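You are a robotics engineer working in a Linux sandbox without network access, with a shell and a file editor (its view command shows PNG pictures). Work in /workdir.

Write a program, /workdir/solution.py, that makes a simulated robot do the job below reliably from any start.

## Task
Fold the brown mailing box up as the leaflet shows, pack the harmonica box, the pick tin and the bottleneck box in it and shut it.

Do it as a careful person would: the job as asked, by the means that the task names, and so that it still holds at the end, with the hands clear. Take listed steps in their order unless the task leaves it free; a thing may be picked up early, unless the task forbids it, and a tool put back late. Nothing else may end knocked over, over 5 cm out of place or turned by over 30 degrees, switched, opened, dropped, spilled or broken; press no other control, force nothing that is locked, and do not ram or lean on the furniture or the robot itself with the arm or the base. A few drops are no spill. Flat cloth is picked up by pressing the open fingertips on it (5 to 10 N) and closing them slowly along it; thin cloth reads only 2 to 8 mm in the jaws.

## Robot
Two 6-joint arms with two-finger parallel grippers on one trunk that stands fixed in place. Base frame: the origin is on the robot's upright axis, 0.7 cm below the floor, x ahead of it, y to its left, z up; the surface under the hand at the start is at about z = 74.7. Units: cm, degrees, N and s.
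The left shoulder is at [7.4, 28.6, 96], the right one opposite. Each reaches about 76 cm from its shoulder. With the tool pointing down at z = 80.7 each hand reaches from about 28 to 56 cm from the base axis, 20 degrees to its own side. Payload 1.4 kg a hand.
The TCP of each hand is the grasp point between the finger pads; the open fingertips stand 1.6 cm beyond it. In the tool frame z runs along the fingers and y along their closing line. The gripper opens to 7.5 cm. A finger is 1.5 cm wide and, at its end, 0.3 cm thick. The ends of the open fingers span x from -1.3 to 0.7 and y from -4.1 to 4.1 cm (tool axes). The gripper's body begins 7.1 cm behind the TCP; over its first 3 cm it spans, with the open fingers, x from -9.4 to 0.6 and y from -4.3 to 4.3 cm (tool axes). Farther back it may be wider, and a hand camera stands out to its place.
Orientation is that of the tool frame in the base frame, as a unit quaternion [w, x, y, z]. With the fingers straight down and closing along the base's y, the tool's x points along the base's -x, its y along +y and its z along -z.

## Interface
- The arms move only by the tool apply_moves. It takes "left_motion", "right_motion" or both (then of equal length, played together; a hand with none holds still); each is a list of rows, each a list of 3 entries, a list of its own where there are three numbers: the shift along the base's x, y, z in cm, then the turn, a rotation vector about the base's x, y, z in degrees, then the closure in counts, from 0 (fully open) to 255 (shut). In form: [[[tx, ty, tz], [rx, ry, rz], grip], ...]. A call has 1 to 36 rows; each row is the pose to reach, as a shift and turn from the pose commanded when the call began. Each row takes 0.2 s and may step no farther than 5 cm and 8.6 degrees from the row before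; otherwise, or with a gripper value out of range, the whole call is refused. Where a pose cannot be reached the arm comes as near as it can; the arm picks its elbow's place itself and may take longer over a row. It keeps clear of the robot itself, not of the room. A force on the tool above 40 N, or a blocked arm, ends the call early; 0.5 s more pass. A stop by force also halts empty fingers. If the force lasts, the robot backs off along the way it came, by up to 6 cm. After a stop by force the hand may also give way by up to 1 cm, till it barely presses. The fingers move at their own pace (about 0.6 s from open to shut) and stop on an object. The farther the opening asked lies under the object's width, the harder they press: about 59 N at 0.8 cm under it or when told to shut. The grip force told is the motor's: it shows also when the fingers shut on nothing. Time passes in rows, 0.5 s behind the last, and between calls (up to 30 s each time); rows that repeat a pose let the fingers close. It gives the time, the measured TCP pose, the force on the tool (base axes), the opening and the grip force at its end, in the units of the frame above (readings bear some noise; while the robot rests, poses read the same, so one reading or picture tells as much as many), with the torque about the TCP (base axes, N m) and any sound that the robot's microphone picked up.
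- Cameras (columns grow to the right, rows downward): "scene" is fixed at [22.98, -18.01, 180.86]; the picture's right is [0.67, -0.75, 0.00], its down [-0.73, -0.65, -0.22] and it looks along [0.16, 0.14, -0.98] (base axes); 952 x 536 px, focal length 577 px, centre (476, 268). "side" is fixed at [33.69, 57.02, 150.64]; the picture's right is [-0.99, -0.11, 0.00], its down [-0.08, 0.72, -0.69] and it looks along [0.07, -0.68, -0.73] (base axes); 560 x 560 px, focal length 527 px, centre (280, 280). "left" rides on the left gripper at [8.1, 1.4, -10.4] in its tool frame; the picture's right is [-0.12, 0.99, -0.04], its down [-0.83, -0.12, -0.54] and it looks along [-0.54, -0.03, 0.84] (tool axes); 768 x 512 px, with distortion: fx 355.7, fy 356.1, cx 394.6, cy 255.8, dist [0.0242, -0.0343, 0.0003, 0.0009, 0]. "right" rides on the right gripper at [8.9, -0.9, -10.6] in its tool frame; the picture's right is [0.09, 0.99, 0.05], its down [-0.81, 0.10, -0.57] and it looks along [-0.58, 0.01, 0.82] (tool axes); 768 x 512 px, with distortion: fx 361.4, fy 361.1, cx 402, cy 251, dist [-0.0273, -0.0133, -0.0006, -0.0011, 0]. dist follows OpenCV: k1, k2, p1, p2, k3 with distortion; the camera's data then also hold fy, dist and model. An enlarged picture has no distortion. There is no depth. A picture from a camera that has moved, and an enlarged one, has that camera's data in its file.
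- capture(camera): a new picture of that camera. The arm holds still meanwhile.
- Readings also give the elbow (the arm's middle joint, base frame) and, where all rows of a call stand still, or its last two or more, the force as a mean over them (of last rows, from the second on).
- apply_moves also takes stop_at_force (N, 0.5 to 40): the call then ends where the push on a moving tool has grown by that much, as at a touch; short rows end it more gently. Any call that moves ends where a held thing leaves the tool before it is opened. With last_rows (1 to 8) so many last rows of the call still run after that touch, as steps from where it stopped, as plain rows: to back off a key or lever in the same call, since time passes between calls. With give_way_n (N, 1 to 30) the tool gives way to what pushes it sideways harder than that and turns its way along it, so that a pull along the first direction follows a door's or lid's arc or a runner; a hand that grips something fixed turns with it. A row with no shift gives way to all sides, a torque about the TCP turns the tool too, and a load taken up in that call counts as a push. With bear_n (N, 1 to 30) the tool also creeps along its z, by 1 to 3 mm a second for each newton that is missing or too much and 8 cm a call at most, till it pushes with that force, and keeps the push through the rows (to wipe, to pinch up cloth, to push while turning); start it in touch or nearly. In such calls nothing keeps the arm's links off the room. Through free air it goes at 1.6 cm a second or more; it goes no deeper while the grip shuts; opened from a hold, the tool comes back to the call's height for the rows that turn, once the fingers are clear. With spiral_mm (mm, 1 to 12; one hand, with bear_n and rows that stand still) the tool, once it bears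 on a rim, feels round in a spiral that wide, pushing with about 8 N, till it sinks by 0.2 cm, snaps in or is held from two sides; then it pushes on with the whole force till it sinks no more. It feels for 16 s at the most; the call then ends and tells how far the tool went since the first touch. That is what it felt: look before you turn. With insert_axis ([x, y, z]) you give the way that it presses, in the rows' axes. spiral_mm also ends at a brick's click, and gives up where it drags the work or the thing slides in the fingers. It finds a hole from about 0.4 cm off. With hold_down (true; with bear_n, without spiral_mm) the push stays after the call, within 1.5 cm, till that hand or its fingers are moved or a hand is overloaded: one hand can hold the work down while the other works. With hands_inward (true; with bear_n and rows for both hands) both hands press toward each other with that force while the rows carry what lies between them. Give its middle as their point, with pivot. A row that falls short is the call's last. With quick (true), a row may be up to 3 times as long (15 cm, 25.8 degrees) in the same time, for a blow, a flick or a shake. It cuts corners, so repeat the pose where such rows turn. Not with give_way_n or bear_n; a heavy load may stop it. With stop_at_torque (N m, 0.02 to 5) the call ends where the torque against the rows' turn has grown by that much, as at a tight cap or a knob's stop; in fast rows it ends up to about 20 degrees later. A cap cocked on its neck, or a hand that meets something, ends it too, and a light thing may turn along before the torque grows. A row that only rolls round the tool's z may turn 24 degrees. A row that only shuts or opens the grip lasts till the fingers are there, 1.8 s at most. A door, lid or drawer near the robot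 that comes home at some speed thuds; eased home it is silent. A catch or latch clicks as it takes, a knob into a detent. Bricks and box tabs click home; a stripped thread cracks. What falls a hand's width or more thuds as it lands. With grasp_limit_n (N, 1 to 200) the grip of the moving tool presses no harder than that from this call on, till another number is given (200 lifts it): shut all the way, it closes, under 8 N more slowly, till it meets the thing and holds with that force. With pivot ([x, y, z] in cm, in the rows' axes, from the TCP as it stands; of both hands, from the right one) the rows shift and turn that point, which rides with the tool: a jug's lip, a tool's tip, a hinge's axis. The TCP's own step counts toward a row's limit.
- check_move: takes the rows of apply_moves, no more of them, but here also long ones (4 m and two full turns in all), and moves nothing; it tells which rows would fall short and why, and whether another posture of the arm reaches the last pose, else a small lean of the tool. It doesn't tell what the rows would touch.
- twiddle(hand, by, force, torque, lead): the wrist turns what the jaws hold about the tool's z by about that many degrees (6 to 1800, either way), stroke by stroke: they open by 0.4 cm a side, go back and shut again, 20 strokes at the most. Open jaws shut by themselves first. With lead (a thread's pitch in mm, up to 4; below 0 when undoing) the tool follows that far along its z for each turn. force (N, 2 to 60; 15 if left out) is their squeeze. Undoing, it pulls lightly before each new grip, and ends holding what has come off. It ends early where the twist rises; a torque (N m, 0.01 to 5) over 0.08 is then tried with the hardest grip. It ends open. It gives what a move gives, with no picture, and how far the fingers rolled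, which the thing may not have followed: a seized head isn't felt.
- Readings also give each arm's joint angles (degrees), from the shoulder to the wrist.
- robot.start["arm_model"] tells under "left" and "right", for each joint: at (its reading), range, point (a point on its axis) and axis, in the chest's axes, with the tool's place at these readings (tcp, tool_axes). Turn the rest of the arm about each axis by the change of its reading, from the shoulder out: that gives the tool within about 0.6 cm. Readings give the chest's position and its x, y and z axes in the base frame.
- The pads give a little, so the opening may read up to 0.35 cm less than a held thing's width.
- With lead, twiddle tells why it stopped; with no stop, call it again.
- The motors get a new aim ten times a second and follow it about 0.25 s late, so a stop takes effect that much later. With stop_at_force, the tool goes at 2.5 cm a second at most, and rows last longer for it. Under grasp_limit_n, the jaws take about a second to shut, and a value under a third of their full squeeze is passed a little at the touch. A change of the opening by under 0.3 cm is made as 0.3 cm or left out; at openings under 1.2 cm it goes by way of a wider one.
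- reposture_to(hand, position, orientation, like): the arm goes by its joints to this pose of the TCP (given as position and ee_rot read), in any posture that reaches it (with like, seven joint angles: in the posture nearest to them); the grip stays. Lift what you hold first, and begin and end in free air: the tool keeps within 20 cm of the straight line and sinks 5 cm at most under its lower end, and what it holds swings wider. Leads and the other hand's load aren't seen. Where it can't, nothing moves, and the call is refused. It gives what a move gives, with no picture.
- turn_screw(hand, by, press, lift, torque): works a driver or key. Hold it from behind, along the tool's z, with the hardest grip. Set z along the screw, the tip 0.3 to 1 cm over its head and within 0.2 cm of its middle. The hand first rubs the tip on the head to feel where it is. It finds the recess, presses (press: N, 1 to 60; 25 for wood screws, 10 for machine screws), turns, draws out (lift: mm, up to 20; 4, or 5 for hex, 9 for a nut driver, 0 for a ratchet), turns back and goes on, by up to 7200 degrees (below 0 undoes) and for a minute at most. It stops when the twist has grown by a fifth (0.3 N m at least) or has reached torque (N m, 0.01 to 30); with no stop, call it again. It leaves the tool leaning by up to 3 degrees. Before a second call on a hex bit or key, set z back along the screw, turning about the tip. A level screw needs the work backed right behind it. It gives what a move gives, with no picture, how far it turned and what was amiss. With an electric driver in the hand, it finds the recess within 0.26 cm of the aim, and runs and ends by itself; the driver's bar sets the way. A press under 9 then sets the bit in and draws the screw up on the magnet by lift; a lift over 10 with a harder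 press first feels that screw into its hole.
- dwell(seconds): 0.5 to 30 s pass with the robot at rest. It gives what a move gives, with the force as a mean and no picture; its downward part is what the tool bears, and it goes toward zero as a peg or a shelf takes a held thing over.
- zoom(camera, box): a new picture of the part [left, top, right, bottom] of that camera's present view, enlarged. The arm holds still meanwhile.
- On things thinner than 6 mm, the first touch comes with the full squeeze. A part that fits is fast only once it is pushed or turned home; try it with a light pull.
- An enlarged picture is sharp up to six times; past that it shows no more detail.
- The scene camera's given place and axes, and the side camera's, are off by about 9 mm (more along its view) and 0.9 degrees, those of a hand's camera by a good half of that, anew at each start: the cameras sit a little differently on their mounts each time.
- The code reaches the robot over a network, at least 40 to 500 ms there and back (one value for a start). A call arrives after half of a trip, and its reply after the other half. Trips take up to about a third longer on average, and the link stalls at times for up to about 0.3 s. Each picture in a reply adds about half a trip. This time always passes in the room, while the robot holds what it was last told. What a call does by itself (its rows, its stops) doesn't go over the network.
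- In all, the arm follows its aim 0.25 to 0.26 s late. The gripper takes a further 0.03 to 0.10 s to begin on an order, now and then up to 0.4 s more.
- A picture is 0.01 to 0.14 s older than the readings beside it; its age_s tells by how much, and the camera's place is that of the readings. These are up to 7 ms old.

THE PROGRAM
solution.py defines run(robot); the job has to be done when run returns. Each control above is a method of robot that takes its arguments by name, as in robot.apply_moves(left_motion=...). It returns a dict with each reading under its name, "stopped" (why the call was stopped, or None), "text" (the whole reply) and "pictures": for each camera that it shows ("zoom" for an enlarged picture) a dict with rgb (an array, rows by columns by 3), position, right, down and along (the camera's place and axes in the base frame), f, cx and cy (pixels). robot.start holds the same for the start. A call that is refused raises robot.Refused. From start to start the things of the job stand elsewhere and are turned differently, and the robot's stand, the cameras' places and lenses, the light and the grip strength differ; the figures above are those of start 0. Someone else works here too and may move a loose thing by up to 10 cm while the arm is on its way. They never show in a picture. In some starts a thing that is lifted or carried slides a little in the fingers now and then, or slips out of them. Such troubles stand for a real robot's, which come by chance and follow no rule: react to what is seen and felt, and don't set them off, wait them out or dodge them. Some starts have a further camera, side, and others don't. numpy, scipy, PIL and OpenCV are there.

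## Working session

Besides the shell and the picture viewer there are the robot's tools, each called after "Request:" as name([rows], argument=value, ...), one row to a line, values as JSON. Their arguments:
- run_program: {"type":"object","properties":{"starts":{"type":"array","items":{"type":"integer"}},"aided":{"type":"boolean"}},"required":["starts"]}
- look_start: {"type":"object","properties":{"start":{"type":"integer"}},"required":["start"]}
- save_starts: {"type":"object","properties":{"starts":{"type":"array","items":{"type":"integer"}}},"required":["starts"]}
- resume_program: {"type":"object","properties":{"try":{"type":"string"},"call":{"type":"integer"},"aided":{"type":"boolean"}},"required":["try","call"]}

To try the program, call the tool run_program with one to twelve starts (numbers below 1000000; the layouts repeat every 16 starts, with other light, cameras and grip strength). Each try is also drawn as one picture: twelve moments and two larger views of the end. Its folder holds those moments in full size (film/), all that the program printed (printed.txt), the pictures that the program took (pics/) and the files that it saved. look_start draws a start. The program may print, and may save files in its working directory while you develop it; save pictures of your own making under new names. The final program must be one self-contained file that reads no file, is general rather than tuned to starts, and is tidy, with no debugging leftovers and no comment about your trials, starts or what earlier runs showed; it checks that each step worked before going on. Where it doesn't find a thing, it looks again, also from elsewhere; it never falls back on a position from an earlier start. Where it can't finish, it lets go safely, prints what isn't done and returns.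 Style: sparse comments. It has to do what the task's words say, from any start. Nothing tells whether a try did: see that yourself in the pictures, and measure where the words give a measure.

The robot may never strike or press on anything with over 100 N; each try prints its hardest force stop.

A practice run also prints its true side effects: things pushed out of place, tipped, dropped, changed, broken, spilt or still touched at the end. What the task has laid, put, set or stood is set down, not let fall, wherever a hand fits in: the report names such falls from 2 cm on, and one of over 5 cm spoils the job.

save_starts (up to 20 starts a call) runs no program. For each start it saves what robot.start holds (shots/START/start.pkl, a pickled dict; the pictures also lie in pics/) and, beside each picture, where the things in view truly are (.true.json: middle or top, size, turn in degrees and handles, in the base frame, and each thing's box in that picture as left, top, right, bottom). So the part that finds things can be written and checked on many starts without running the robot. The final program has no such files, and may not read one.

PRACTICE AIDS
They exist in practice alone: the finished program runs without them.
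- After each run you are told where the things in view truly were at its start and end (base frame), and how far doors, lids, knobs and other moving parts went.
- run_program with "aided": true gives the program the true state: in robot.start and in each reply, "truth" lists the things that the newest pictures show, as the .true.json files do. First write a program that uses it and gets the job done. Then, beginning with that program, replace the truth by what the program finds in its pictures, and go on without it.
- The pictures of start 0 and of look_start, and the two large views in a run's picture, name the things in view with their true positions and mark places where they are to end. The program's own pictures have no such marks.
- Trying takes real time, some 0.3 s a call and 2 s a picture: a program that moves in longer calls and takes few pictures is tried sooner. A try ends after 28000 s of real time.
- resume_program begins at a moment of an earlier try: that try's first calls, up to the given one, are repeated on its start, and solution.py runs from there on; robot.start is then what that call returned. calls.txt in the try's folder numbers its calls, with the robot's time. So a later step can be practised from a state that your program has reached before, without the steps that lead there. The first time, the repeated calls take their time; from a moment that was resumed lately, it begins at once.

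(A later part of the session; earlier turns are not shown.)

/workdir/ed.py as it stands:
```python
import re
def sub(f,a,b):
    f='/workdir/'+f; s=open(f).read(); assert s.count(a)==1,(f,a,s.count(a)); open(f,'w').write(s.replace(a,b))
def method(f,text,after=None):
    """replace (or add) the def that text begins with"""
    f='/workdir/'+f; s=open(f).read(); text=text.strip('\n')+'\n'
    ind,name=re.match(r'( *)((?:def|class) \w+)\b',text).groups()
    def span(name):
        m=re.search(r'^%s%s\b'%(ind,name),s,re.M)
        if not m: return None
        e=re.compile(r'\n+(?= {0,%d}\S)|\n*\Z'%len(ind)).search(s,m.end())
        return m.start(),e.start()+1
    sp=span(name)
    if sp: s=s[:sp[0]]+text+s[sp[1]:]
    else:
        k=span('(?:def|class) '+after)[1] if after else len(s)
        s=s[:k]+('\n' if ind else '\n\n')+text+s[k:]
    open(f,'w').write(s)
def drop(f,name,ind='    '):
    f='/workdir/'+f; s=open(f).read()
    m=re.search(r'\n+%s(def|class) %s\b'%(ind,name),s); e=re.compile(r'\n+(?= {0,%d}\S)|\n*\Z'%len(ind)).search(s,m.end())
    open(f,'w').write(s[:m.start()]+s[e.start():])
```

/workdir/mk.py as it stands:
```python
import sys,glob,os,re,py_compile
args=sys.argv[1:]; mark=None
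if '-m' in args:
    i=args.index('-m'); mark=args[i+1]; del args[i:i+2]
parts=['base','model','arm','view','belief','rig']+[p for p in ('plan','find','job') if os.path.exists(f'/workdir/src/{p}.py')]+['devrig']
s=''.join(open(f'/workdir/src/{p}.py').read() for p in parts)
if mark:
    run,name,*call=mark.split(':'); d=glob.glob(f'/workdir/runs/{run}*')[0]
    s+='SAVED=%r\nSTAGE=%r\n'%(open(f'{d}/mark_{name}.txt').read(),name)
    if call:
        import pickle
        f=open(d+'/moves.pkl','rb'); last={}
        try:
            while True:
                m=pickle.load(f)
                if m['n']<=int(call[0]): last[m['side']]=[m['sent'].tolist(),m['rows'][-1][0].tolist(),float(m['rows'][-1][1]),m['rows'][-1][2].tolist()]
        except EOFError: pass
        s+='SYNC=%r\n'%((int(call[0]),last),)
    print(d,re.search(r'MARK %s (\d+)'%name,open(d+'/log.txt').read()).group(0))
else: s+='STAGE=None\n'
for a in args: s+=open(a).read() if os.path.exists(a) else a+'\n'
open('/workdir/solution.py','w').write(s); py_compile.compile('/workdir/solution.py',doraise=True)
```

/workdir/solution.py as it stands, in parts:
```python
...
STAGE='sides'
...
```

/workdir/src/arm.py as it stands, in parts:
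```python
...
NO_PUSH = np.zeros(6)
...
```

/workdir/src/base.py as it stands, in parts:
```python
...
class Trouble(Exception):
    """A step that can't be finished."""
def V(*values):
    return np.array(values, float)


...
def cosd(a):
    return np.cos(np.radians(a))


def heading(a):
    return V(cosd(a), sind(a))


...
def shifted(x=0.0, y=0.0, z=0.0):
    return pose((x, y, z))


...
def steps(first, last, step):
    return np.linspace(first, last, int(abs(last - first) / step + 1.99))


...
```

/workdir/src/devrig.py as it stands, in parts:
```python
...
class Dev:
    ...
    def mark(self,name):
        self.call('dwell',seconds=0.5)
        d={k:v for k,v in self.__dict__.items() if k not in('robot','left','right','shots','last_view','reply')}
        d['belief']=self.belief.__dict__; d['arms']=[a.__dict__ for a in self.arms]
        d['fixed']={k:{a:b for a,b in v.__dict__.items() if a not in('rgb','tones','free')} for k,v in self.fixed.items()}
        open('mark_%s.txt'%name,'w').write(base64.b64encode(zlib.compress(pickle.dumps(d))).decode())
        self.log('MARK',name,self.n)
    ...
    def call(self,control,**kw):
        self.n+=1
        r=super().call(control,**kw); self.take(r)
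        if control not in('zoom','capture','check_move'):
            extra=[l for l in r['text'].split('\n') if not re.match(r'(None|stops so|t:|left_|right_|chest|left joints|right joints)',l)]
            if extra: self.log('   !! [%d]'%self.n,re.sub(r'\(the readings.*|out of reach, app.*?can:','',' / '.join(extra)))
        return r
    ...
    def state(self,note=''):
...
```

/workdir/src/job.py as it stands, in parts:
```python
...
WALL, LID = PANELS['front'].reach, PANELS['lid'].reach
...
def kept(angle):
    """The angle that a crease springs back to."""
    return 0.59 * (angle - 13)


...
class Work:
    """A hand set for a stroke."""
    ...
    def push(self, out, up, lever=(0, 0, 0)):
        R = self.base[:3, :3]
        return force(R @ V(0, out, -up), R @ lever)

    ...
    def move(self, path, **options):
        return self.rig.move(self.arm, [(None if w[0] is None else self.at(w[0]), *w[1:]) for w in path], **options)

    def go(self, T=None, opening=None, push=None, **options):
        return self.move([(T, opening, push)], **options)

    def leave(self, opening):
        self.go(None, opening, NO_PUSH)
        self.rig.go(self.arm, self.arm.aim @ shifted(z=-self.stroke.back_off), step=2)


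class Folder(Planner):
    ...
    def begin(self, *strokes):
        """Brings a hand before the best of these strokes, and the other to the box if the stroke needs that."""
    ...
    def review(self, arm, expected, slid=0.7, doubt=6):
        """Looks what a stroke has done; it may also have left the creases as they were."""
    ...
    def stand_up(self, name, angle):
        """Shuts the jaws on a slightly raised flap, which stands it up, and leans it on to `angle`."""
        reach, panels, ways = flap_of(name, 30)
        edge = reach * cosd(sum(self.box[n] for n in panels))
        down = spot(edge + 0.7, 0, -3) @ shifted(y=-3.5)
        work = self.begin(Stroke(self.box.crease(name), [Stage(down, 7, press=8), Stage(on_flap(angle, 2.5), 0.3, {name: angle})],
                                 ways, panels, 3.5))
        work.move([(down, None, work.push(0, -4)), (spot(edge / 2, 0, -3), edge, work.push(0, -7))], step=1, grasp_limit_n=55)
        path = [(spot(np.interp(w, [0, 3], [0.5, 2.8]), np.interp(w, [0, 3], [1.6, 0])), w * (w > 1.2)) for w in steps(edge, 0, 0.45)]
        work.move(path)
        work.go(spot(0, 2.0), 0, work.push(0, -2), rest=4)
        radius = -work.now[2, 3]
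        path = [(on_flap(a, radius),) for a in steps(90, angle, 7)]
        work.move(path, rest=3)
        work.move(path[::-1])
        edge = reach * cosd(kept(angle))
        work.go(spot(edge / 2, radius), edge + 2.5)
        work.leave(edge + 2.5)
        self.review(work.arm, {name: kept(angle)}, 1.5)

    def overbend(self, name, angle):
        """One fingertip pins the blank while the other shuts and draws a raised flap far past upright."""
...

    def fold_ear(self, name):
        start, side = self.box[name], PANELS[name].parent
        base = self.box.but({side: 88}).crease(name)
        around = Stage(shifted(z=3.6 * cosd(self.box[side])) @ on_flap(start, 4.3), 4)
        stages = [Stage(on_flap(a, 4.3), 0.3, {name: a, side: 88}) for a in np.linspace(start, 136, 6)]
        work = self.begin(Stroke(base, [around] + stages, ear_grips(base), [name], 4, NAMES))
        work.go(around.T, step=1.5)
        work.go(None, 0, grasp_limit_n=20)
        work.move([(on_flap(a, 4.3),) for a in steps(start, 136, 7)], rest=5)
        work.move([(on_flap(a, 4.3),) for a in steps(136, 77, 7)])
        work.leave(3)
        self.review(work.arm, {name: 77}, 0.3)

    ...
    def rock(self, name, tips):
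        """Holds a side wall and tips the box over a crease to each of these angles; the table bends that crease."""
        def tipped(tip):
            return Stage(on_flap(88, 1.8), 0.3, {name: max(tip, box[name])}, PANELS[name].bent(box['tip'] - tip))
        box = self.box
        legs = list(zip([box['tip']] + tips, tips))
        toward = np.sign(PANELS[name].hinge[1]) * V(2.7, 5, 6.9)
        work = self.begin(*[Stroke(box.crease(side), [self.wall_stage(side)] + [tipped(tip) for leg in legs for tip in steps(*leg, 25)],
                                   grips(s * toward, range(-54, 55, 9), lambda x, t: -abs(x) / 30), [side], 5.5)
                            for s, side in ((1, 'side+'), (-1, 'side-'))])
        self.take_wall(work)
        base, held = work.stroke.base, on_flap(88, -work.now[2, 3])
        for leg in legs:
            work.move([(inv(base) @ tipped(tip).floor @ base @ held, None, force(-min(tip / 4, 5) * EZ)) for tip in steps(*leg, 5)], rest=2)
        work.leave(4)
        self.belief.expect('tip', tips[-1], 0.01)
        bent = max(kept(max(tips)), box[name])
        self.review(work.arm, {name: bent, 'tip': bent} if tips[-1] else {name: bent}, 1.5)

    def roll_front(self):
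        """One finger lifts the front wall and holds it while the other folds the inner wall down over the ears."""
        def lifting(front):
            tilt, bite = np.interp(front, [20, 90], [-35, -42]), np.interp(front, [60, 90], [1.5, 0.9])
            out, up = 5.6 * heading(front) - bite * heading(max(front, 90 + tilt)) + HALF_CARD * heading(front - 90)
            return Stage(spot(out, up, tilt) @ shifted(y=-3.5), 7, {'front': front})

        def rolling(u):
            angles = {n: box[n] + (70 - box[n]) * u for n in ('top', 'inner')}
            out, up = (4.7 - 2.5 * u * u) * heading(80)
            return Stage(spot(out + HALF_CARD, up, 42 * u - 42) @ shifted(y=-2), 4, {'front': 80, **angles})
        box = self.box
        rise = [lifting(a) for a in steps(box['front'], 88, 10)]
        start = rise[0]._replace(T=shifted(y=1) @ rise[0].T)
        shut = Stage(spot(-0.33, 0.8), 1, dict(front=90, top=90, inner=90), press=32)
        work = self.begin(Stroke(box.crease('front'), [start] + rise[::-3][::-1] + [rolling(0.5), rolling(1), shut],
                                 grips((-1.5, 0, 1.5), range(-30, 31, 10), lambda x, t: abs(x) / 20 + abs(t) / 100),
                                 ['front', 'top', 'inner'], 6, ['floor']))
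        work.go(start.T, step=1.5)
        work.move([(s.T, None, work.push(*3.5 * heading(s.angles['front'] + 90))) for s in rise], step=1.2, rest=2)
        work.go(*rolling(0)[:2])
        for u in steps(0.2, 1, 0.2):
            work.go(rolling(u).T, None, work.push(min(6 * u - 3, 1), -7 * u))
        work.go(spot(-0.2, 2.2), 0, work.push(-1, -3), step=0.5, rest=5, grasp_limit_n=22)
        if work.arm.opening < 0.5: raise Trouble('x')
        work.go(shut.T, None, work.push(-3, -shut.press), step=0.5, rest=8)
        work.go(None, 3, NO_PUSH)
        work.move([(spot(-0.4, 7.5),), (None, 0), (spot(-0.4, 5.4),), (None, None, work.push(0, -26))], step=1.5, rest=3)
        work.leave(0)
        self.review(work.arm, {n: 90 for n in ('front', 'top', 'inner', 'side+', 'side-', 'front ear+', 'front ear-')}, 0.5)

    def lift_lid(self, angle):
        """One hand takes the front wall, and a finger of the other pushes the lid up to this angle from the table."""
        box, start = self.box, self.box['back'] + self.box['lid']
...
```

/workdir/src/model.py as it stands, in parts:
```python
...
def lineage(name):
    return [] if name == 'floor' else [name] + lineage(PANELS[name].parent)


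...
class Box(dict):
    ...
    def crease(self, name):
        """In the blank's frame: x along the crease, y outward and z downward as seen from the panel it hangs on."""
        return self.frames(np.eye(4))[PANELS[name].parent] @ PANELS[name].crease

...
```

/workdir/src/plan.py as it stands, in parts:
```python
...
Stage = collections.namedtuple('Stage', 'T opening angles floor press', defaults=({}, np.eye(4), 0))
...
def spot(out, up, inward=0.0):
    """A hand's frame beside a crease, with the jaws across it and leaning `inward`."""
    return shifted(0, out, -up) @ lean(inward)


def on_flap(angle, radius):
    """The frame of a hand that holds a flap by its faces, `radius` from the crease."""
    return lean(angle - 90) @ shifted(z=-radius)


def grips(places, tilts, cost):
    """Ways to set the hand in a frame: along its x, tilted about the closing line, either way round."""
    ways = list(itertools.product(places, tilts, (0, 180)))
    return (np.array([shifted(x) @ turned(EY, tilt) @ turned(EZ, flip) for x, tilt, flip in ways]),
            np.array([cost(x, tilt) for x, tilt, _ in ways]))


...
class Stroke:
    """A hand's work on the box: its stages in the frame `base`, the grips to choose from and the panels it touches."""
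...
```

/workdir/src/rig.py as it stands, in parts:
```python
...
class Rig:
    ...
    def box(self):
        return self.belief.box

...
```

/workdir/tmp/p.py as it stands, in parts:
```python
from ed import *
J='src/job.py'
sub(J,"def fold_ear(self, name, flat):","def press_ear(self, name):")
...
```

Request:
resume_program(try="059_start7", call=112, aided=true)

```text
start 7: the program ran to its end; ended at 242 s after 22 calls; force stops 0; side effects: none; picture: runs/066_start7/film.png
truly, at the start (base frame, cm): brown mailing box middle [36.7, 19.4, 73.7], turned 170.0 degrees; harmonica box middle [66.9, 11.5, 75.8], turned 157.0 degrees; brown mailing box inside top [36.7, 19.2, 73.9], turned 170.0 degrees; pick tin middle [66.4, 4.9, 75.6], turned 166.0 degrees; bottleneck box middle [61.2, -2.2, 76.0], turned 83.0 degrees; teal band t-shirt middle [32.4, -41.2, 76.7], its own corners (two of the hem, then the upper outer ends) [[24.5, -41.4, 73.7], [31.7, -40.8, 73.7], [37.0, -51.3, 73.7], [27.2, -33.4, 73.7]], the middle of its top edge [40.7, -43.8, 74.1], 20% lying open; brown mailing box right side middle [25.6, 21.2, 73.7], turned to 0.0 degrees (shut 90.0, open 0.0); brown mailing box front wall middle [38.7, 30.9, 73.7], turned to -0.0 degrees (shut 90.0, open 0.0); brown mailing box right front ear middle [27.6, 32.8, 73.7], turned to -0.0 degrees (shut 90.0, open 0.0); brown mailing box wall top middle [39.1, 33.8, 73.7], turned to -0.0 degrees (shut 90.0, open 0.0); brown mailing box inner wall middle [39.6, 36.6, 73.7], turned to 0.0 degrees (shut 90.0, open 0.0); brown mailing box back wall middle [34.7, 7.8, 73.7], turned to -0.0 degrees (shut 90.0, open 0.0); brown mailing box right back ear middle [23.7, 9.7, 73.7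], turned to 0.0 degrees (shut 90.0, open 0.0); brown mailing box left side middle [47.8, 17.5, 73.7], turned to 0.0 degrees (shut 90.0, open 0.0); brown mailing box left front ear middle [49.7, 29.1, 73.7], turned to -0.0 degrees (shut 90.0, open 0.0); brown mailing box left back ear middle [45.8, 6.0, 73.7], turned to 0.0 degrees (shut 90.0, open 0.0)
truly, at the end (base frame, cm): brown mailing box middle [38.5, 6.1, 73.7], turned 179.0 degrees; harmonica box middle [67.0, 11.4, 75.8], turned 158.0 degrees; brown mailing box inside top [38.5, 5.9, 73.9], turned 179.0 degrees; pick tin middle [66.6, 4.8, 75.6], turned 167.0 degrees; bottleneck box middle [61.5, -2.4, 76.0], turned 84.0 degrees; brown mailing box left side middle [47.4, 6.0, 76.3], turned to 82.9 degrees (shut 90.0, open 0.0); brown mailing box left front ear middle [47.9, 17.7, 76.2], turned to -6.4 degrees (shut 90.0, open 0.0); brown mailing box front wall middle [38.6, 17.8, 73.7], turned to 0.0 degrees (shut 90.0, open 0.0); brown mailing box left back ear middle [47.6, -5.6, 76.2], turned to -6.5 degrees (shut 90.0, open 0.0); brown mailing box wall top middle [38.6, 20.7, 73.7], turned to 0.0 degrees (shut 90.0, open 0.0); order board middle [64.1, 5.3, 74.0], turned -26.0 degrees; brown mailing box inner wall middle [38.6, 23.6, 73.7], turned to -0.0 degrees (shut 90.0, open 0.0); brown mailing box back wall middle [38.3, -5.6, 73.7], turned to 0.0 degrees (shut 90.0, open 0.0); brown mailing box right side middle [29.4, 6.2, 76.2], turned to 79.5 degrees (shut 90.0, open 0.0); brown mailing box right front ear middle [29.4, 18.0, 76.2], turned to -1.3 degrees (shut 90.0, open 0.0); brown mailing box right back ear middle [29.2, -5.5, 76.2], turned to -1.4 degrees (shut 90.0, open 0.0)
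truly, parts that move: brown mailing box right side turns from 90 (shut) to 0 (open) degrees: 0 at the start, 0 to 137.8 on the way, 79.5 at the end; brown mailing box front wall turns from 90 (shut) to 0 (open) degrees: -0 at the start, -0 to -0 on the way, 0 at the end; brown mailing box right front ear turns from 90 (shut) to 0 (open) degrees: -0 at the start, -6.6 to -0 on the way, -1.3 at the end; brown mailing box wall top turns from 90 (shut) to 0 (open) degrees: -0 at the start, -0 to -0 on the way, 0 at the end; brown mailing box inner wall turns from 90 (shut) to 0 (open) degrees: 0 at the start, 0 to 0 on the way, -0 at the end; brown mailing box back wall turns from 90 (shut) to 0 (open) degrees: -0 at the start, -0 to -0 on the way, 0 at the end; brown mailing box right back ear turns from 90 (shut) to 0 (open) degrees: 0 at the start, -6.6 to 0 on the way, -1.4 at the end; brown mailing box left side turns from 90 (shut) to 0 (open) degrees: 0 at the start, 0 to 141.8 on the way, 82.9 at the end
```

```bash
cd /workdir && ./lg
```

```text
runs/066_start7
[116] side+ :   | L[6.8 -2.0 0.9] F[3 -2 2] w7.5
[117] side+ :  S+=138 FE+=-7 BE+=-7 | L[4.6 -2.3 1.2] F[5 1 23] w3.5
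[118] side+ :  S+=135 FE+=-2 BE+=-2 | L[6.5 -2.7 0.3] F[1 3 27] w3.5
[119] side+ : box 41.3 6.1 176 (-2.7 +0.5 +0.0 +2) S+=80 | L[7.8 -2.1 6.9] F[-0 -0 -2] w3.4
   [120] scene 0.25 BAD
   [121] side 0.25 BAD
   [122] left 0.18 BAD
[122] side+ R sup: box 41.3 6.1 176 (-2.7 +0.5 +0.0 +2) S-=77 S+=80(90) FE+=-1 BE-=-1 BE+=-1 
  ADOPT ['x', 'side+']
[127] side- :   | L[-6.2 -4.3 0.3] F[-5 2 -1] w7.5
[128] side- :  S-=142 FE-=-15 BE-=-15 | L[-4.1 -3.9 1.1] F[-4 1 23] w3.7
[129] side- :  S-=136 FE-=-6 BE-=-6 | L[-6.2 -3.8 0.2] F[-3 -0 24] w3.8
[130] side- : box 38.5 6.1 179 (+2.8 +0.1 +0.0 -3) S-=83 | L[-7.5 -4.2 6.7] F[-3 1 -2] w3.7
   [131] scene 0.17 BAD
   [132] side 0.19 BAD
   [133] left 0.13 BAD
[133] side- R sup: box 38.5 6.1 179 (+2.8 +0.1 +0.0 -3) S-=83(90) S+=80 FE-=-6(0) FE+=-1 BE-=-6(0) BE+=-1 
  ADOPT ['x', 'side-', 'front ear-', 'back ear-']
MARK sides 134
```

```bash
cd /workdir && cat > exp/e19.py <<'EOF'
def job(g):
    old=Work.move
    def mv(s,path,**o):
        r=old(s,path,**o)
        if o.get('grasp_limit_n')==30:
            g.state('')
            if g.tag=='side+': g.call('dwell',seconds=20); g.state('')
        return r
    Work.move=mv
    for n in ('side+','side-','side-','side+'): g.tag=n; g.overbend(n,145)
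    g.mark('sides')
EOF
python3 mk.py -m 059:sides exp/common.py exp/e19.py
```

```text
/workdir/runs/059_start7 MARK sides 112
```

Request:
resume_program(try="059_start7", call=112, aided=true)

```text
start 7: the program ran to its end; ended at 322 s after 51 calls; force stops 0; side effects: none; picture: runs/067_start7/film.png
truly, at the start (base frame, cm): brown mailing box middle [36.7, 19.4, 73.7], turned 170.0 degrees; harmonica box middle [66.9, 11.5, 75.8], turned 157.0 degrees; brown mailing box inside top [36.7, 19.2, 73.9], turned 170.0 degrees; pick tin middle [66.4, 4.9, 75.6], turned 166.0 degrees; bottleneck box middle [61.2, -2.2, 76.0], turned 83.0 degrees; teal band t-shirt middle [32.4, -41.2, 76.7], its own corners (two of the hem, then the upper outer ends) [[24.5, -41.4, 73.7], [31.7, -40.8, 73.7], [37.0, -51.3, 73.7], [27.2, -33.4, 73.7]], the middle of its top edge [40.7, -43.8, 74.1], 20% lying open; brown mailing box right side middle [25.6, 21.2, 73.7], turned to 0.0 degrees (shut 90.0, open 0.0); brown mailing box front wall middle [38.7, 30.9, 73.7], turned to -0.0 degrees (shut 90.0, open 0.0); brown mailing box right front ear middle [27.6, 32.8, 73.7], turned to -0.0 degrees (shut 90.0, open 0.0); brown mailing box wall top middle [39.1, 33.8, 73.7], turned to -0.0 degrees (shut 90.0, open 0.0); brown mailing box inner wall middle [39.6, 36.6, 73.7], turned to 0.0 degrees (shut 90.0, open 0.0); brown mailing box back wall middle [34.7, 7.8, 73.7], turned to -0.0 degrees (shut 90.0, open 0.0); brown mailing box right back ear middle [23.7, 9.7, 73.7], turned to 0.0 degrees (shut 90.0, open 0.0); brown mailing box left side middle [47.8, 17.5, 73.7], turned to 0.0 degrees (shut 90.0, open 0.0); brown mailing box left front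 ear middle [49.7, 29.1, 73.7], turned to -0.0 degrees (shut 90.0, open 0.0); brown mailing box left back ear middle [45.8, 6.0, 73.7], turned to 0.0 degrees (shut 90.0, open 0.0)
truly, at the end (base frame, cm): brown mailing box middle [38.0, 6.7, 73.7], turned 179.0 degrees; harmonica box middle [67.0, 11.4, 75.8], turned 158.0 degrees; brown mailing box inside top [38.0, 6.5, 73.9], turned 179.0 degrees; pick tin middle [66.6, 4.8, 75.6], turned 167.0 degrees; bottleneck box middle [61.5, -2.4, 76.0], turned 84.0 degrees; brown mailing box right side middle [29.0, 6.8, 76.3], turned to 82.7 degrees (shut 90.0, open 0.0); brown mailing box right front ear middle [29.2, 18.6, 76.3], turned to -0.0 degrees (shut 90.0, open 0.0); brown mailing box front wall middle [38.2, 18.4, 73.7], turned to 0.0 degrees (shut 90.0, open 0.0); brown mailing box left side middle [47.0, 6.5, 76.3], turned to 83.0 degrees (shut 90.0, open 0.0); brown mailing box right back ear middle [28.8, -4.9, 76.2], turned to -0.0 degrees (shut 90.0, open 0.0); brown mailing box wall top middle [38.3, 21.3, 73.7], turned to -0.0 degrees (shut 90.0, open 0.0); brown mailing box back wall middle [37.8, -5.1, 73.7], turned to -0.0 degrees (shut 90.0, open 0.0); brown mailing box left front ear middle [47.3, 18.2, 76.2], turned to -1.7 degrees (shut 90.0, open 0.0); brown mailing box inner wall middle [38.3, 24.1, 73.7], turned to -0.0 degrees (shut 90.0, open 0.0); brown mailing box left back ear middle [46.8, -5.2, 76.2], turned to -1.6 degrees (shut 90.0, open 0.0); brown mailing box lid middle [37.6, -16.3, 73.7], turned to -0.0 degrees (shut 90.0, open 0.0)
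truly, parts that move: brown mailing box right side turns from 90 (shut) to 0 (open) degrees: 0 at the start, 0 to 138.7 on the way, 82.7 at the end; brown mailing box front wall turns from 90 (shut) to 0 (open) degrees: -0 at the start, -0 to -0 on the way, 0 at the end; brown mailing box right front ear turns from 90 (shut) to 0 (open) degrees: -0 at the start, -8.6 to -0 on the way, -0 at the end; brown mailing box wall top turns from 90 (shut) to 0 (open) degrees: -0 at the start, -0 to -0 on the way, -0 at the end; brown mailing box inner wall turns from 90 (shut) to 0 (open) degrees: 0 at the start, 0 to 0 on the way, -0 at the end; brown mailing box back wall turns from 90 (shut) to 0 (open) degrees: -0 at the start, -0 to -0 on the way, -0 at the end; brown mailing box right back ear turns from 90 (shut) to 0 (open) degrees: 0 at the start, -8.6 to 0 on the way, -0 at the end; brown mailing box left side turns from 90 (shut) to 0 (open) degrees: 0 at the start, 0 to 142 on the way, 83 at the end
```

```bash
cd /workdir && ./lg
```

```text
runs/067_start7
[117] side+ :  S+=136 FE+=-4 BE+=-4 | L[4.8 -2.4 1.2] F[5 0 23] w3.5
[118] side+ :   | L[4.7 -2.4 1.2] F[4 1 23] w3.5
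[125] side+ R sup: box 38.7 6.6 178 (-0.1 +0.0 +0.0 +0) S-=77 S+=81(78) FE+=-1 BE+=-1 
[130] side- :  S-=142 FE-=-15 BE-=-15 | L[-4.1 0.1 1.1] F[-3 -0 23] w3.7
[137] side- R sup: box 38.3 6.6 179 (-0.1 +0.0 +0.0 -1) S-=81 S+=81(77) FE-=-1 FE+=-1 BE-=-1 BE+=-1 
[142] side- :  S-=142 FE-=-15 BE-=-15 | L[-4.0 0.2 1.2] F[-3 1 23] w3.8
[149] side- R sup: box 38.0 6.7 179 (-0.1 -0.0 +0.0 -0) S-=83 S+=81(77) FE-=-2 FE+=-1 BE-=-2 BE+=-1 
[154] side+ :  S+=139 FE+=-8 BE+=-8 | L[4.3 -0.4 1.3] F[3 1 23] w3.8
[155] side+ :   | L[4.3 -0.4 1.3] F[2 1 24] w3.7
[162] side+ R sup: box 38.0 6.7 179 (-0.1 -0.0 +0.0 -0) S-=83 S+=83(79) FE-=-2 BE-=-2 
MARK sides 163
```

```bash
cd /workdir && cp src/job.py old/job_065.py && cat > tmp/e.py <<'EOF'
from ed import *
method('src/job.py','''
    def roll_front(self):
        """The back of a finger lifts the front wall and tips the inner wall over the ears; the jaws press it home."""
        def lifting(front):
            tilt, bite = min(front / 2 - 55, 0), np.interp(front, [50, 90], [2.0, 1.5])
            out, up = 10.65 * heading(front) - bite * heading(max(front, 104 + tilt))
            return Stage(spot(out + 0.2, up, tilt), 0, {'front': front})

        def rolling(angle):
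            front = np.interp(angle, [135, 160], [90, 76])
            out, up = WALL * heading(front) + V(-0.3, 0.1) + 3.8 * heading(angle)
            opening = np.interp(angle, [95, 150, 185, 205], [0, 2.1, 2.1, 0.6]) - 3.8 * min(cosd(angle), 0)
            T = spot(out, up, np.interp(angle, [90, 150], [-10, 0])) @ shifted(y=opening / 2)
            return Stage(T, opening, dict(front=front, top=(angle - front) / 2, inner=(angle - front) / 2))
        rise = [lifting(a) for a in steps(self.box['front'], 90, 12)]
        start = rise[0]._replace(T=shifted(y=1.4) @ rise[0].T)
        shut = Stage(spot(-0.33, 1.6), 1, dict(front=90, top=90, inner=90), press=26)
        work = self.begin(Stroke(self.box.crease('front'), [start] + rise[1::2] + [rolling(a) for a in steps(100, 225, 25)] + [shut],
                                 grips((-1.5, 0, 1.5), range(-30, 31, 10), lambda x, t: abs(x) / 20 + abs(t) / 100),
                                 lineage('inner'), 4, ['floor']))
        work.go(start.T)
        work.move([(s.T, 0, work.push(*2 * heading(s.angles['front'] + 90))) for s in rise], step=1.2)
        for a in steps(105, 225, 15):
            work.go(*rolling(a)[:2], work.push(*5 * heading(np.interp(a, [90, 150, 230], [200, 270, 290]))), step=1.2)
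        work.go(spot(-0.2, 2.2), 0, work.push(-1, -3), step=0.5, rest=5, grasp_limit_n=22)
        if work.arm.opening < 0.5: raise Trouble('x')
        work.go(shut.T, None, work.push(-3, -shut.press), step=0.5, rest=8)
        self.hold(6)
        work.go(None, 3, NO_PUSH)
        work.move([(spot(-0.4, 7.5),), (None, 0), (spot(-0.4, 5.4),), (None, None, work.push(0, -26))], step=1.5, rest=3)
        work.leave(0)
        self.review(work.arm, {n: 90 for n in ('front', 'top', 'inner', 'side+', 'side-', 'front ear+', 'front ear-')}, 0.5)
''')
method('src/rig.py','''
    def hold(self, seconds=8):
        self.call('dwell', seconds=seconds)
''',after='go')
sub('src/job.py',"work.move([(on_flap(a, 4.3),) for a in steps(start, 136, 7)], rest=5)","work.move([(on_flap(a, 4.3),) for a in steps(start, angle, 7)], rest=5)\n        self.hold()")
sub('src/job.py',"steps(136, 77, 7)","steps(angle, kept(angle), 7)")
sub('src/job.py',"np.linspace(start, 136, 6)","np.linspace(start, angle, 6)")
sub('src/job.py',"{name: 77}","{name: kept(angle)}")
sub('src/job.py',"def fold_ear(self, name)","def fold_ear(self, name, angle)")
sub('src/job.py',"0.59 * (angle - 13)","0.59 * angle")
sub('src/job.py',"for tip in steps(*leg, 5)], rest=2)","for tip in steps(*leg, 5)], rest=2)\n            if leg[1] > leg[0]:\n                self.hold()")
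EOF
./py tmp/e.py; cat > exp/e19.py <<'EOF'
def job(g):
    order=[None,'boot','sides','ears','rocked','rolled']; at=order.index(STAGE)
    def due(name): return at<order.index(name)
    if due('ears'):
      for n,a in (('front ear+',130),('front ear-',130),('back ear+',150),('back ear-',146)): g.tag=n; g.fold_ear(n,a)
      g.mark('ears')
    if due('rocked'): g.tag='rock'; g.rock('front',[55,0]); g.mark('rocked')
    if due('rolled'): g.verbose=True; g.tag='roll'; g.roll_front(); g.verbose=False; g.mark('rolled')
EOF
python3 mk.py -m 067:sides exp/common.py exp/e19.py;  ./py dry.py 7
```

```text
/workdir/runs/067_start7 MARK sides 163
== 7
MARK ears t=100
MARK rocked t=124
TROUBLE roll x
```

Request:
resume_program(try="067_start7", call=163, aided=true)

```text
start 7: the program ran to its end; ended at 594 s after 107 calls; force stops 0; side effects: wj box is still touched; picture: runs/068_start7/film.png
truly, at the start (base frame, cm): brown mailing box middle [36.7, 19.4, 73.7], turned 170.0 degrees; harmonica box middle [66.9, 11.5, 75.8], turned 157.0 degrees; brown mailing box inside top [36.7, 19.2, 73.9], turned 170.0 degrees; pick tin middle [66.4, 4.9, 75.6], turned 166.0 degrees; bottleneck box middle [61.2, -2.2, 76.0], turned 83.0 degrees; teal band t-shirt middle [32.4, -41.2, 76.7], its own corners (two of the hem, then the upper outer ends) [[24.5, -41.4, 73.7], [31.7, -40.8, 73.7], [37.0, -51.3, 73.7], [27.2, -33.4, 73.7]], the middle of its top edge [40.7, -43.8, 74.1], 20% lying open; brown mailing box right side middle [25.6, 21.2, 73.7], turned to 0.0 degrees (shut 90.0, open 0.0); brown mailing box front wall middle [38.7, 30.9, 73.7], turned to -0.0 degrees (shut 90.0, open 0.0); brown mailing box right front ear middle [27.6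, 32.8, 73.7], turned to -0.0 degrees (shut 90.0, open 0.0); brown mailing box wall top middle [39.1, 33.8, 73.7], turned to -0.0 degrees (shut 90.0, open 0.0); brown mailing box inner wall middle [39.6, 36.6, 73.7], turned to 0.0 degrees (shut 90.0, open 0.0); brown mailing box back wall middle [34.7, 7.8, 73.7], turned to -0.0 degrees (shut 90.0, open 0.0); brown mailing box right back ear middle [23.7, 9.7, 73.7], turned to 0.0 degrees (shut 90.0, open 0.0); brown mailing box left side middle [47.8, 17.5, 73.7], turned to 0.0 degrees (shut 90.0, open 0.0); brown mailing box left front ear middle [49.7, 29.1, 73.7], turned to -0.0 degrees (shut 90.0, open 0.0); brown mailing box left back ear middle [45.8, 6.0, 73.7], turned to 0.0 degrees (shut 90.0, open 0.0)
truly, at the end (base frame, cm): brown mailing box middle [38.2, 6.9, 73.7], turned 179.0 degrees; harmonica box middle [67.0, 11.4, 75.8], turned 158.0 degrees; brown mailing box inside top [38.2, 6.7, 73.9], turned 179.0 degrees; pick tin middle [66.6, 4.8, 75.6], turned 167.0 degrees; bottleneck box middle [61.5, -2.4, 76.0], turned 84.0 degrees; brown mailing box back wall middle [38.0, -4.8, 73.7], turned to 0.0 degrees (shut 90.0, open 0.0); brown mailing box inner wall middle [38.3, 17.9, 79.6], turned to 35.6 degrees (shut 90.0, open 0.0); brown mailing box right back ear middle [31.9, -1.9, 76.6], turned to 88.8 degrees (shut 90.0, open 0.0); brown mailing box left back ear middle [44.2, -2.1, 76.6], turned to 86.6 degrees (shut 90.0, open 0.0); brown mailing box wall top middle [38.3, 19.8, 77.5], turned to 56.5 degrees (shut 90.0, open 0.0); brown mailing box right front ear middle [32.2, 16.4, 76.6], turned to 79.0 degrees (shut 90.0, open 0.0); brown mailing box front wall middle [38.3, 18.0, 75.5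], turned to 42.6 degrees (shut 90.0, open 0.0); brown mailing box left front ear middle [44.4, 16.2, 76.6], turned to 79.5 degrees (shut 90.0, open 0.0); brown mailing box right side middle [29.2, 7.0, 76.3], turned to 82.9 degrees (shut 90.0, open 0.0); brown mailing box left side middle [47.1, 6.8, 76.3], turned to 83.3 degrees (shut 90.0, open 0.0); brown mailing box lid middle [37.9, -16.0, 73.7], turned to -0.0 degrees (shut 90.0, open 0.0)
truly, parts that move: brown mailing box right side turns from 90 (shut) to 0 (open) degrees: 0 at the start, 0 to 138.7 on the way, 82.9 at the end; brown mailing box front wall turns from 90 (shut) to 0 (open) degrees: -0 at the start, -0 to 93.9 on the way, 42.6 at the end; brown mailing box right front ear turns from 90 (shut) to 0 (open) degrees: -0 at the start, -8.6 to 128.9 on the way, 79 at the end; brown mailing box wall top turns from 90 (shut) to 0 (open) degrees: -0 at the start, -0 to 97.3 on the way, 56.5 at the end; brown mailing box inner wall turns from 90 (shut) to 0 (open) degrees: 0 at the start, 0 to 62.8 on the way, 35.6 at the end; brown mailing box back wall turns from 90 (shut) to 0 (open) degrees: -0 at the start, -2.6 to 0.2 on the way, 0 at the end; brown mailing box right back ear turns from 90 (shut) to 0 (open) degrees: 0 at the start, -8.6 to 149.3 on the way, 88.8 at the end; brown mailing box left side turns from 90 (shut) to 0 (open) degrees: 0 at the start, 0 to 142 on the way, 83.3 at the end
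```

```bash
cd /workdir && ./lg
```

```text
runs/068_start7
[178] front ear+ R sup: box 37.9 6.6 179 (-0.1 +0.1 +0.0 -0) S+=83(79) FE+=76(80) BE-=-2 
[192] front ear- R sup: box 37.9 6.7 179 (-0.1 +0.0 +0.0 -0) S-=83 FE-=77 FE+=76(80) BE-=-2 
[209] back ear+ R sup: box 37.9 6.6 179 (-0.1 +0.1 -0.0 -0) S-=83 S+=83(79) FE-=77 FE+=76(80) BE-=-2 BE+=89 B=-1 L=1 
[226] back ear- R sup: box 38.0 6.7 179 (-0.2 +0.0 +0.0 +0) S-=84 S+=83(79) FE-=77 FE+=76(80) BE-=87 BE+=89 
MARK ears 227
   [242] left 0.42
[242] rock R sup: box 38.2 6.9 179 (-0.1 +0.1 +0.0 +0) S-=80 S+=83(79) FE-=76 FE+=76(80) BE-=87 BE+=89 F=25 
MARK rocked 243
[246] roll :  
   [247] left 0.47
[249] roll :   | L[1.4 -19.7 2.8] F[-2 -1 0] w0.0
[250] roll :  S-=77 S+=78 FE-=88 FE+=89 F=86 T=6 I=5 | L[1.5 -9.2 9.4] F[7 -4 1] w0.0
[251] roll :  FE-=104 FE+=105 F=93 T=13 I=11 | L[1.4 -7.8 9.0] F[2 -4 2] w1.4
[252] roll :  FE-=107 FE+=108 F=94 T=18 I=13 | L[1.4 -8.1 8.6] F[1 -3 3] w2.9
[253] roll :  FE+=109 T=27 | L[1.5 -8.3 8.1] F[1 -3 4] w4.1
[254] roll :  FE-=103 FE+=104 F=93 T=35 I=12 | L[1.4 -9.1 7.6] F[1 -1 6] w5.3
[255] roll :  S-=78 FE-=105 FE+=105 T=45 | L[1.4 -9.3 6.8] F[0 -0 6] w5.7
[256] roll :  S-=80 S+=80 FE-=108 FE+=107 T=55 I=14 | L[1.4 -9.1 6.2] F[3 -2 10] w5.7
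[257] roll :  S-=82 S+=82 FE-=108 FE+=108 T=60 I=15 | L[1.4 -8.8 5.8] F[0 -1 11] w5.0
[258] roll :  S-=88 S+=88 FE-=105 FE+=105 F=91 T=78 I=16 | L[1.4 -8.3 4.9] F[1 0 12] w3.9
[259] roll :  S-=91 S+=91 FE-=92 FE+=92 F=89 T=97 I=36 | L[1.3 -8.6 3.5] F[0 1 8] w3.4
[260] roll :  FE-=90 FE+=90 T=97 I=63 | L[1.4 -8.6 3.2] F[1 -1 7] w1.5
[261] roll :   | L[1.5 -8.5 3.0] F[1 -3 31] w1.5
[263] roll :  S-=90 S+=90 T=93 I=57 | L[1.5 -8.0 1.6] F[-0 1 -1] w3.0
[264] roll :  S-=91 S+=91 FE-=87 FE+=87 F=33 T=77 I=49 | L[1.3 -8.7 5.3] F[-2 1 23] w0.0
[265] roll :  S-=89 S+=89 FE-=86 FE+=86 F=34 I=47 | L[1.5 -8.7 5.5] F[-0 0 -1] w0.0
[266] roll :  S-=83 S+=83 FE-=80 FE+=79 F=43 T=56 I=36 | L[1.5 -8.6 9.3] F[-6 1 -2] w0.0
   [268] side 0.44
   [269] left 0.44
[269] roll R sup: box 38.2 6.9 179 (-0.2 +0.1 +0.0 +0) S-=83 S+=83(79) FE-=80(93) FE+=79 BE-=87 BE+=89 F=43(50) T=56(93) I=36(91) 
  ADOPT ['front', 'top', 'inner', 'front ear-']
MARK rolled 270
```

```bash
cd /workdir && cat > tmp/e.py <<'EOF'
from ed import *
sub('src/job.py','''        work.go(spot(-0.2, 2.2), 0, work.push(-1, -3), step=0.5, rest=5, grasp_limit_n=22)
        if work.arm.opening < 0.5: raise Trouble('x')
        work.go(shut.T, None, work.push(-3, -shut.press), step=0.5, rest=8)
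        self.hold(6)
''','''        work.go(spot(-0.9, 0.8), 3, work.push(0, -4), step=0.7)
        work.go(shut.T, 0, work.push(-2, -2), rest=6, grasp_limit_n=55)
        if work.arm.opening < 0.5: raise Trouble('x')
        self.hold()
''')
sub('src/job.py',"Stage(spot(-0.33, 1.6), 1, dict(front=90, top=90, inner=90), press=26)","Stage(spot(-0.33, 0.8), 1, dict(front=90, top=90, inner=90))")
EOF
./py tmp/e.py; python3 mk.py -m 068:rocked exp/common.py exp/e19.py
```

```text
/workdir/runs/068_start7 MARK rocked 243
```

Request:
resume_program(try="068_start7", call=243, aided=true)

```text
start 7: the program ran to its end; ended at 594 s after 27 calls; force stops 0; side effects: wj box is still touched; picture: runs/069_start7/film.png
truly, at the start (base frame, cm): brown mailing box middle [36.7, 19.4, 73.7], turned 170.0 degrees; harmonica box middle [66.9, 11.5, 75.8], turned 157.0 degrees; brown mailing box inside top [36.7, 19.2, 73.9], turned 170.0 degrees; pick tin middle [66.4, 4.9, 75.6], turned 166.0 degrees; bottleneck box middle [61.2, -2.2, 76.0], turned 83.0 degrees; teal band t-shirt middle [32.4, -41.2, 76.7], its own corners (two of the hem, then the upper outer ends) [[24.5, -41.4, 73.7], [31.7, -40.8, 73.7], [37.0, -51.3, 73.7], [27.2, -33.4, 73.7]], the middle of its top edge [40.7, -43.8, 74.1], 20% lying open; brown mailing box right side middle [25.6, 21.2, 73.7], turned to 0.0 degrees (shut 90.0, open 0.0); brown mailing box front wall middle [38.7, 30.9, 73.7], turned to -0.0 degrees (shut 90.0, open 0.0); brown mailing box right front ear middle [27.6, 32.8, 73.7], turned to -0.0 degrees (shut 90.0, open 0.0); brown mailing box wall top middle [39.1, 33.8, 73.7], turned to -0.0 degrees (shut 90.0, open 0.0); brown mailing box inner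 wall middle [39.6, 36.6, 73.7], turned to 0.0 degrees (shut 90.0, open 0.0); brown mailing box back wall middle [34.7, 7.8, 73.7], turned to -0.0 degrees (shut 90.0, open 0.0); brown mailing box right back ear middle [23.7, 9.7, 73.7], turned to 0.0 degrees (shut 90.0, open 0.0); brown mailing box left side middle [47.8, 17.5, 73.7], turned to 0.0 degrees (shut 90.0, open 0.0); brown mailing box left front ear middle [49.7, 29.1, 73.7], turned to -0.0 degrees (shut 90.0, open 0.0); brown mailing box left back ear middle [45.8, 6.0, 73.7], turned to 0.0 degrees (shut 90.0, open 0.0)
truly, at the end (base frame, cm): brown mailing box middle [38.2, 6.9, 73.7], turned 179.0 degrees; harmonica box middle [67.0, 11.4, 75.8], turned 158.0 degrees; brown mailing box inside top [38.2, 6.7, 73.9], turned 179.0 degrees; pick tin middle [66.6, 4.8, 75.6], turned 167.0 degrees; bottleneck box middle [61.5, -2.4, 76.0], turned 84.0 degrees; brown mailing box back wall middle [38.0, -4.9, 73.7], turned to 0.0 degrees (shut 90.0, open 0.0); brown mailing box inner wall middle [38.3, 16.9, 79.4], turned to 66.2 degrees (shut 90.0, open 0.0); brown mailing box right back ear middle [31.9, -1.9, 76.6], turned to 88.8 degrees (shut 90.0, open 0.0); brown mailing box left back ear middle [44.2, -2.2, 76.6], turned to 86.6 degrees (shut 90.0, open 0.0); brown mailing box wall top middle [38.3, 19.2, 78.1], turned to 38.7 degrees (shut 90.0, open 0.0); brown mailing box right front ear middle [32.2, 16.2, 76.6], turned to 81.8 degrees (shut 90.0, open 0.0); brown mailing box front wall middle [38.3, 17.6, 75.7], turned to 51.8 degrees (shut 90.0, open 0.0); brown mailing box left front ear middle [44.4, 16.0, 76.6], turned to 82.1 degrees (shut 90.0, open 0.0); brown mailing box right side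 middle [29.2, 7.0, 76.3], turned to 82.8 degrees (shut 90.0, open 0.0); brown mailing box left side middle [47.1, 6.8, 76.3], turned to 83.3 degrees (shut 90.0, open 0.0); brown mailing box lid middle [37.9, -16.1, 73.7], turned to -0.0 degrees (shut 90.0, open 0.0)
truly, parts that move: brown mailing box right side turns from 90 (shut) to 0 (open) degrees: 0 at the start, 0 to 90.5 on the way, 82.8 at the end; brown mailing box front wall turns from 90 (shut) to 0 (open) degrees: -0 at the start, -0 to 94.2 on the way, 51.8 at the end; brown mailing box right front ear turns from 90 (shut) to 0 (open) degrees: -0 at the start, -0.6 to 128.9 on the way, 81.8 at the end; brown mailing box wall top turns from 90 (shut) to 0 (open) degrees: -0 at the start, -0 to 71.4 on the way, 38.7 at the end; brown mailing box inner wall turns from 90 (shut) to 0 (open) degrees: 0 at the start, 0 to 111.7 on the way, 66.2 at the end; brown mailing box back wall turns from 90 (shut) to 0 (open) degrees: -0 at the start, -2.6 to 0.2 on the way, 0 at the end; brown mailing box right back ear turns from 90 (shut) to 0 (open) degrees: 0 at the start, -0.5 to 149.3 on the way, 88.8 at the end; brown mailing box left side turns from 90 (shut) to 0 (open) degrees: 0 at the start, 0 to 90.5 on the way, 83.3 at the end
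```

```bash
cd /workdir && ./lg | tail -14
```

```text
[256] roll :  S-=82 S+=82 FE-=110 FE+=110 F=93 T=61 I=15 | L[0.2 -9.2 6.1] F[3 -1 9] w6.0
[257] roll :  S-=83 S+=83 T=62 I=21 | L[0.1 -8.7 5.7] F[4 -2 14] w5.0
[258] roll :  S-=85 S+=85 F=92 T=64 I=25 | L[0.1 -8.2 5.4] F[5 -3 21] w3.9
[259] roll :  S-=88 S+=88 T=70 I=26 | L[0.1 -8.0 5.1] F[5 -2 23] w3.3
[260] roll :  S-=89 S+=89 T=71 I=29 | L[0.3 -7.7 4.5] F[10 -7 32] w3.0
[261] roll :  S+=89 FE-=90 FE+=90 F=90 T=68 I=112 | L[0.0 -8.6 4.2] F[8 -5 29] w0.8
[263] roll :  S-=88 S+=88 F=88 T=59 I=98 | L[-0.5 -8.4 2.1] F[1 -0 4] w3.0
[264] roll :  S-=90 S+=90 FE-=88 FE+=88 F=52 T=41 I=81 | L[-0.0 -8.5 5.4] F[-2 1 21] w0.0
[265] roll :   | L[-0.2 -8.5 5.5] F[0 0 0] w0.0
[266] roll :  S-=83 S+=83 FE-=82 FE+=82 T=39 I=66 | L[1.5 -8.8 9.1] F[-1 0 -4] w0.0
   [269] left 0.32 BAD
[269] roll R sup: box 38.2 6.9 179 (-0.1 -0.0 +0.0 +0) S-=83 S+=83(79) FE-=82(93) FE+=82(88) BE-=87 BE+=89 F=52(73) T=39(89) I=66(89) 
  ADOPT ['front', 'top', 'inner', 'front ear+', 'front ear-']
MARK rolled 270
```

```bash
cd /workdir && cat > tmp/e.py <<'EOF'
from ed import *
sub('src/job.py','''        def rolling(angle):
            front = np.interp(angle, [135, 160], [90, 76])
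            out, up = WALL * heading(front) + V(-0.3, 0.1) + 3.8 * heading(angle)
            opening = np.interp(angle, [95, 150, 185, 205], [0, 2.1, 2.1, 0.6]) - 3.8 * min(cosd(angle), 0)
''','''        def rolling(angle, front=84):
            out, up = WALL * heading(front) + V(-0.2, 0.2) + 4.2 * heading(angle)
            opening = np.interp(angle, [95, 150, 185, 205], [0, 1.8, 1.8, 0.6]) - 4.2 * min(cosd(angle), 0)
''')
sub('src/job.py','''        for a in steps(105, 225, 15):
            work.go(*rolling(a)[:2], work.push(*5 * heading(np.interp(a, [90, 150, 230], [200, 270, 290]))), step=1.2)
        work.go(spot(-0.9, 0.8), 3, work.push(0, -4), step=0.7)
''','''        for a,f in [(a,92) for a in steps(105, 160, 15)]+[(160,76),(160,60),(168,84)]+[(a,84) for a in steps(185, 238, 18)]:
            work.go(*rolling(a,f)[:2], work.push(*5 * heading(np.interp(a, [90, 160, 230], [200, 270, 290]))), step=0.8)
            if f==60: self.hold()
''')
EOF
./py tmp/e.py; python3 mk.py -m 068:rocked exp/common.py exp/e19.py
```

```text
/workdir/runs/068_start7 MARK rocked 243
```

Request:
resume_program(try="068_start7", call=243, aided=true)

```text
start 7: the program ran to its end; ended at 606 s after 30 calls; force stops 0; side effects: wj box is still touched; picture: runs/070_start7/film.png
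truly, at the start (base frame, cm): brown mailing box middle [36.7, 19.4, 73.7], turned 170.0 degrees; harmonica box middle [66.9, 11.5, 75.8], turned 157.0 degrees; brown mailing box inside top [36.7, 19.2, 73.9], turned 170.0 degrees; pick tin middle [66.4, 4.9, 75.6], turned 166.0 degrees; bottleneck box middle [61.2, -2.2, 76.0], turned 83.0 degrees; teal band t-shirt middle [32.4, -41.2, 76.7], its own corners (two of the hem, then the upper outer ends) [[24.5, -41.4, 73.7], [31.7, -40.8, 73.7], [37.0, -51.3, 73.7], [27.2, -33.4, 73.7]], the middle of its top edge [40.7, -43.8, 74.1], 20% lying open; brown mailing box right side middle [25.6, 21.2, 73.7], turned to 0.0 degrees (shut 90.0, open 0.0); brown mailing box front wall middle [38.7, 30.9, 73.7], turned to -0.0 degrees (shut 90.0, open 0.0); brown mailing box right front ear middle [27.6, 32.8, 73.7], turned to -0.0 degrees (shut 90.0, open 0.0); brown mailing box wall top middle [39.1, 33.8, 73.7], turned to -0.0 degrees (shut 90.0, open 0.0); brown mailing box inner wall middle [39.6, 36.6, 73.7], turned to 0.0 degrees (shut 90.0, open 0.0); brown mailing box back wall middle [34.7, 7.8, 73.7], turned to -0.0 degrees (shut 90.0, open 0.0); brown mailing box right back ear middle [23.7, 9.7, 73.7], turned to 0.0 degrees (shut 90.0, open 0.0); brown mailing box left side middle [47.8, 17.5, 73.7], turned to 0.0 degrees (shut 90.0, open 0.0); brown mailing box left front ear middle [49.7, 29.1, 73.7], turned to -0.0 degrees (shut 90.0, open 0.0); brown mailing box left back ear middle [45.8, 6.0, 73.7], turned to 0.0 degrees (shut 90.0, open 0.0)
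truly, at the end (base frame, cm): brown mailing box middle [38.2, 6.9, 73.7], turned 179.0 degrees; harmonica box middle [67.0, 11.4, 75.8], turned 158.0 degrees; brown mailing box inside top [38.2, 6.7, 73.9], turned 179.0 degrees; pick tin middle [66.6, 4.8, 75.6], turned 167.0 degrees; bottleneck box middle [61.5, -2.4, 76.0], turned 84.0 degrees; brown mailing box back wall middle [38.1, -4.9, 73.7], turned to 0.0 degrees (shut 90.0, open 0.0); brown mailing box inner wall middle [38.3, 16.9, 79.4], turned to 66.7 degrees (shut 90.0, open 0.0); brown mailing box right back ear middle [32.0, -1.9, 76.6], turned to 88.8 degrees (shut 90.0, open 0.0); brown mailing box left back ear middle [44.2, -2.2, 76.6], turned to 86.6 degrees (shut 90.0, open 0.0); brown mailing box wall top middle [38.3, 19.2, 78.1], turned to 36.9 degrees (shut 90.0, open 0.0); brown mailing box right front ear middle [32.2, 16.2, 76.6], turned to 81.7 degrees (shut 90.0, open 0.0); brown mailing box front wall middle [38.3, 17.6, 75.7], turned to 51.4 degrees (shut 90.0, open 0.0); brown mailing box left front ear middle [44.4, 16.0, 76.6], turned to 82.0 degrees (shut 90.0, open 0.0); brown mailing box right side middle [29.2, 7.0, 76.3], turned to 82.8 degrees (shut 90.0, open 0.0); brown mailing box left side middle [47.1, 6.8, 76.3], turned to 83.3 degrees (shut 90.0, open 0.0); brown mailing box lid middle [37.9, -16.1, 73.7], turned to -0.0 degrees (shut 90.0, open 0.0)
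truly, parts that move: brown mailing box right side turns from 90 (shut) to 0 (open) degrees: 0 at the start, 0 to 90.4 on the way, 82.8 at the end; brown mailing box front wall turns from 90 (shut) to 0 (open) degrees: -0 at the start, -0 to 94 on the way, 51.4 at the end; brown mailing box right front ear turns from 90 (shut) to 0 (open) degrees: -0 at the start, -0 to 109.4 on the way, 81.7 at the end; brown mailing box wall top turns from 90 (shut) to 0 (open) degrees: -0 at the start, -0 to 67.5 on the way, 36.9 at the end; brown mailing box inner wall turns from 90 (shut) to 0 (open) degrees: 0 at the start, 0 to 112.6 on the way, 66.7 at the end; brown mailing box back wall turns from 90 (shut) to 0 (open) degrees: -0 at the start, -0 to 0.2 on the way, 0 at the end; brown mailing box right back ear turns from 90 (shut) to 0 (open) degrees: 0 at the start, 0 to 88.9 on the way, 88.8 at the end; brown mailing box left side turns from 90 (shut) to 0 (open) degrees: 0 at the start, 0 to 90.4 on the way, 83.3 at the end
```

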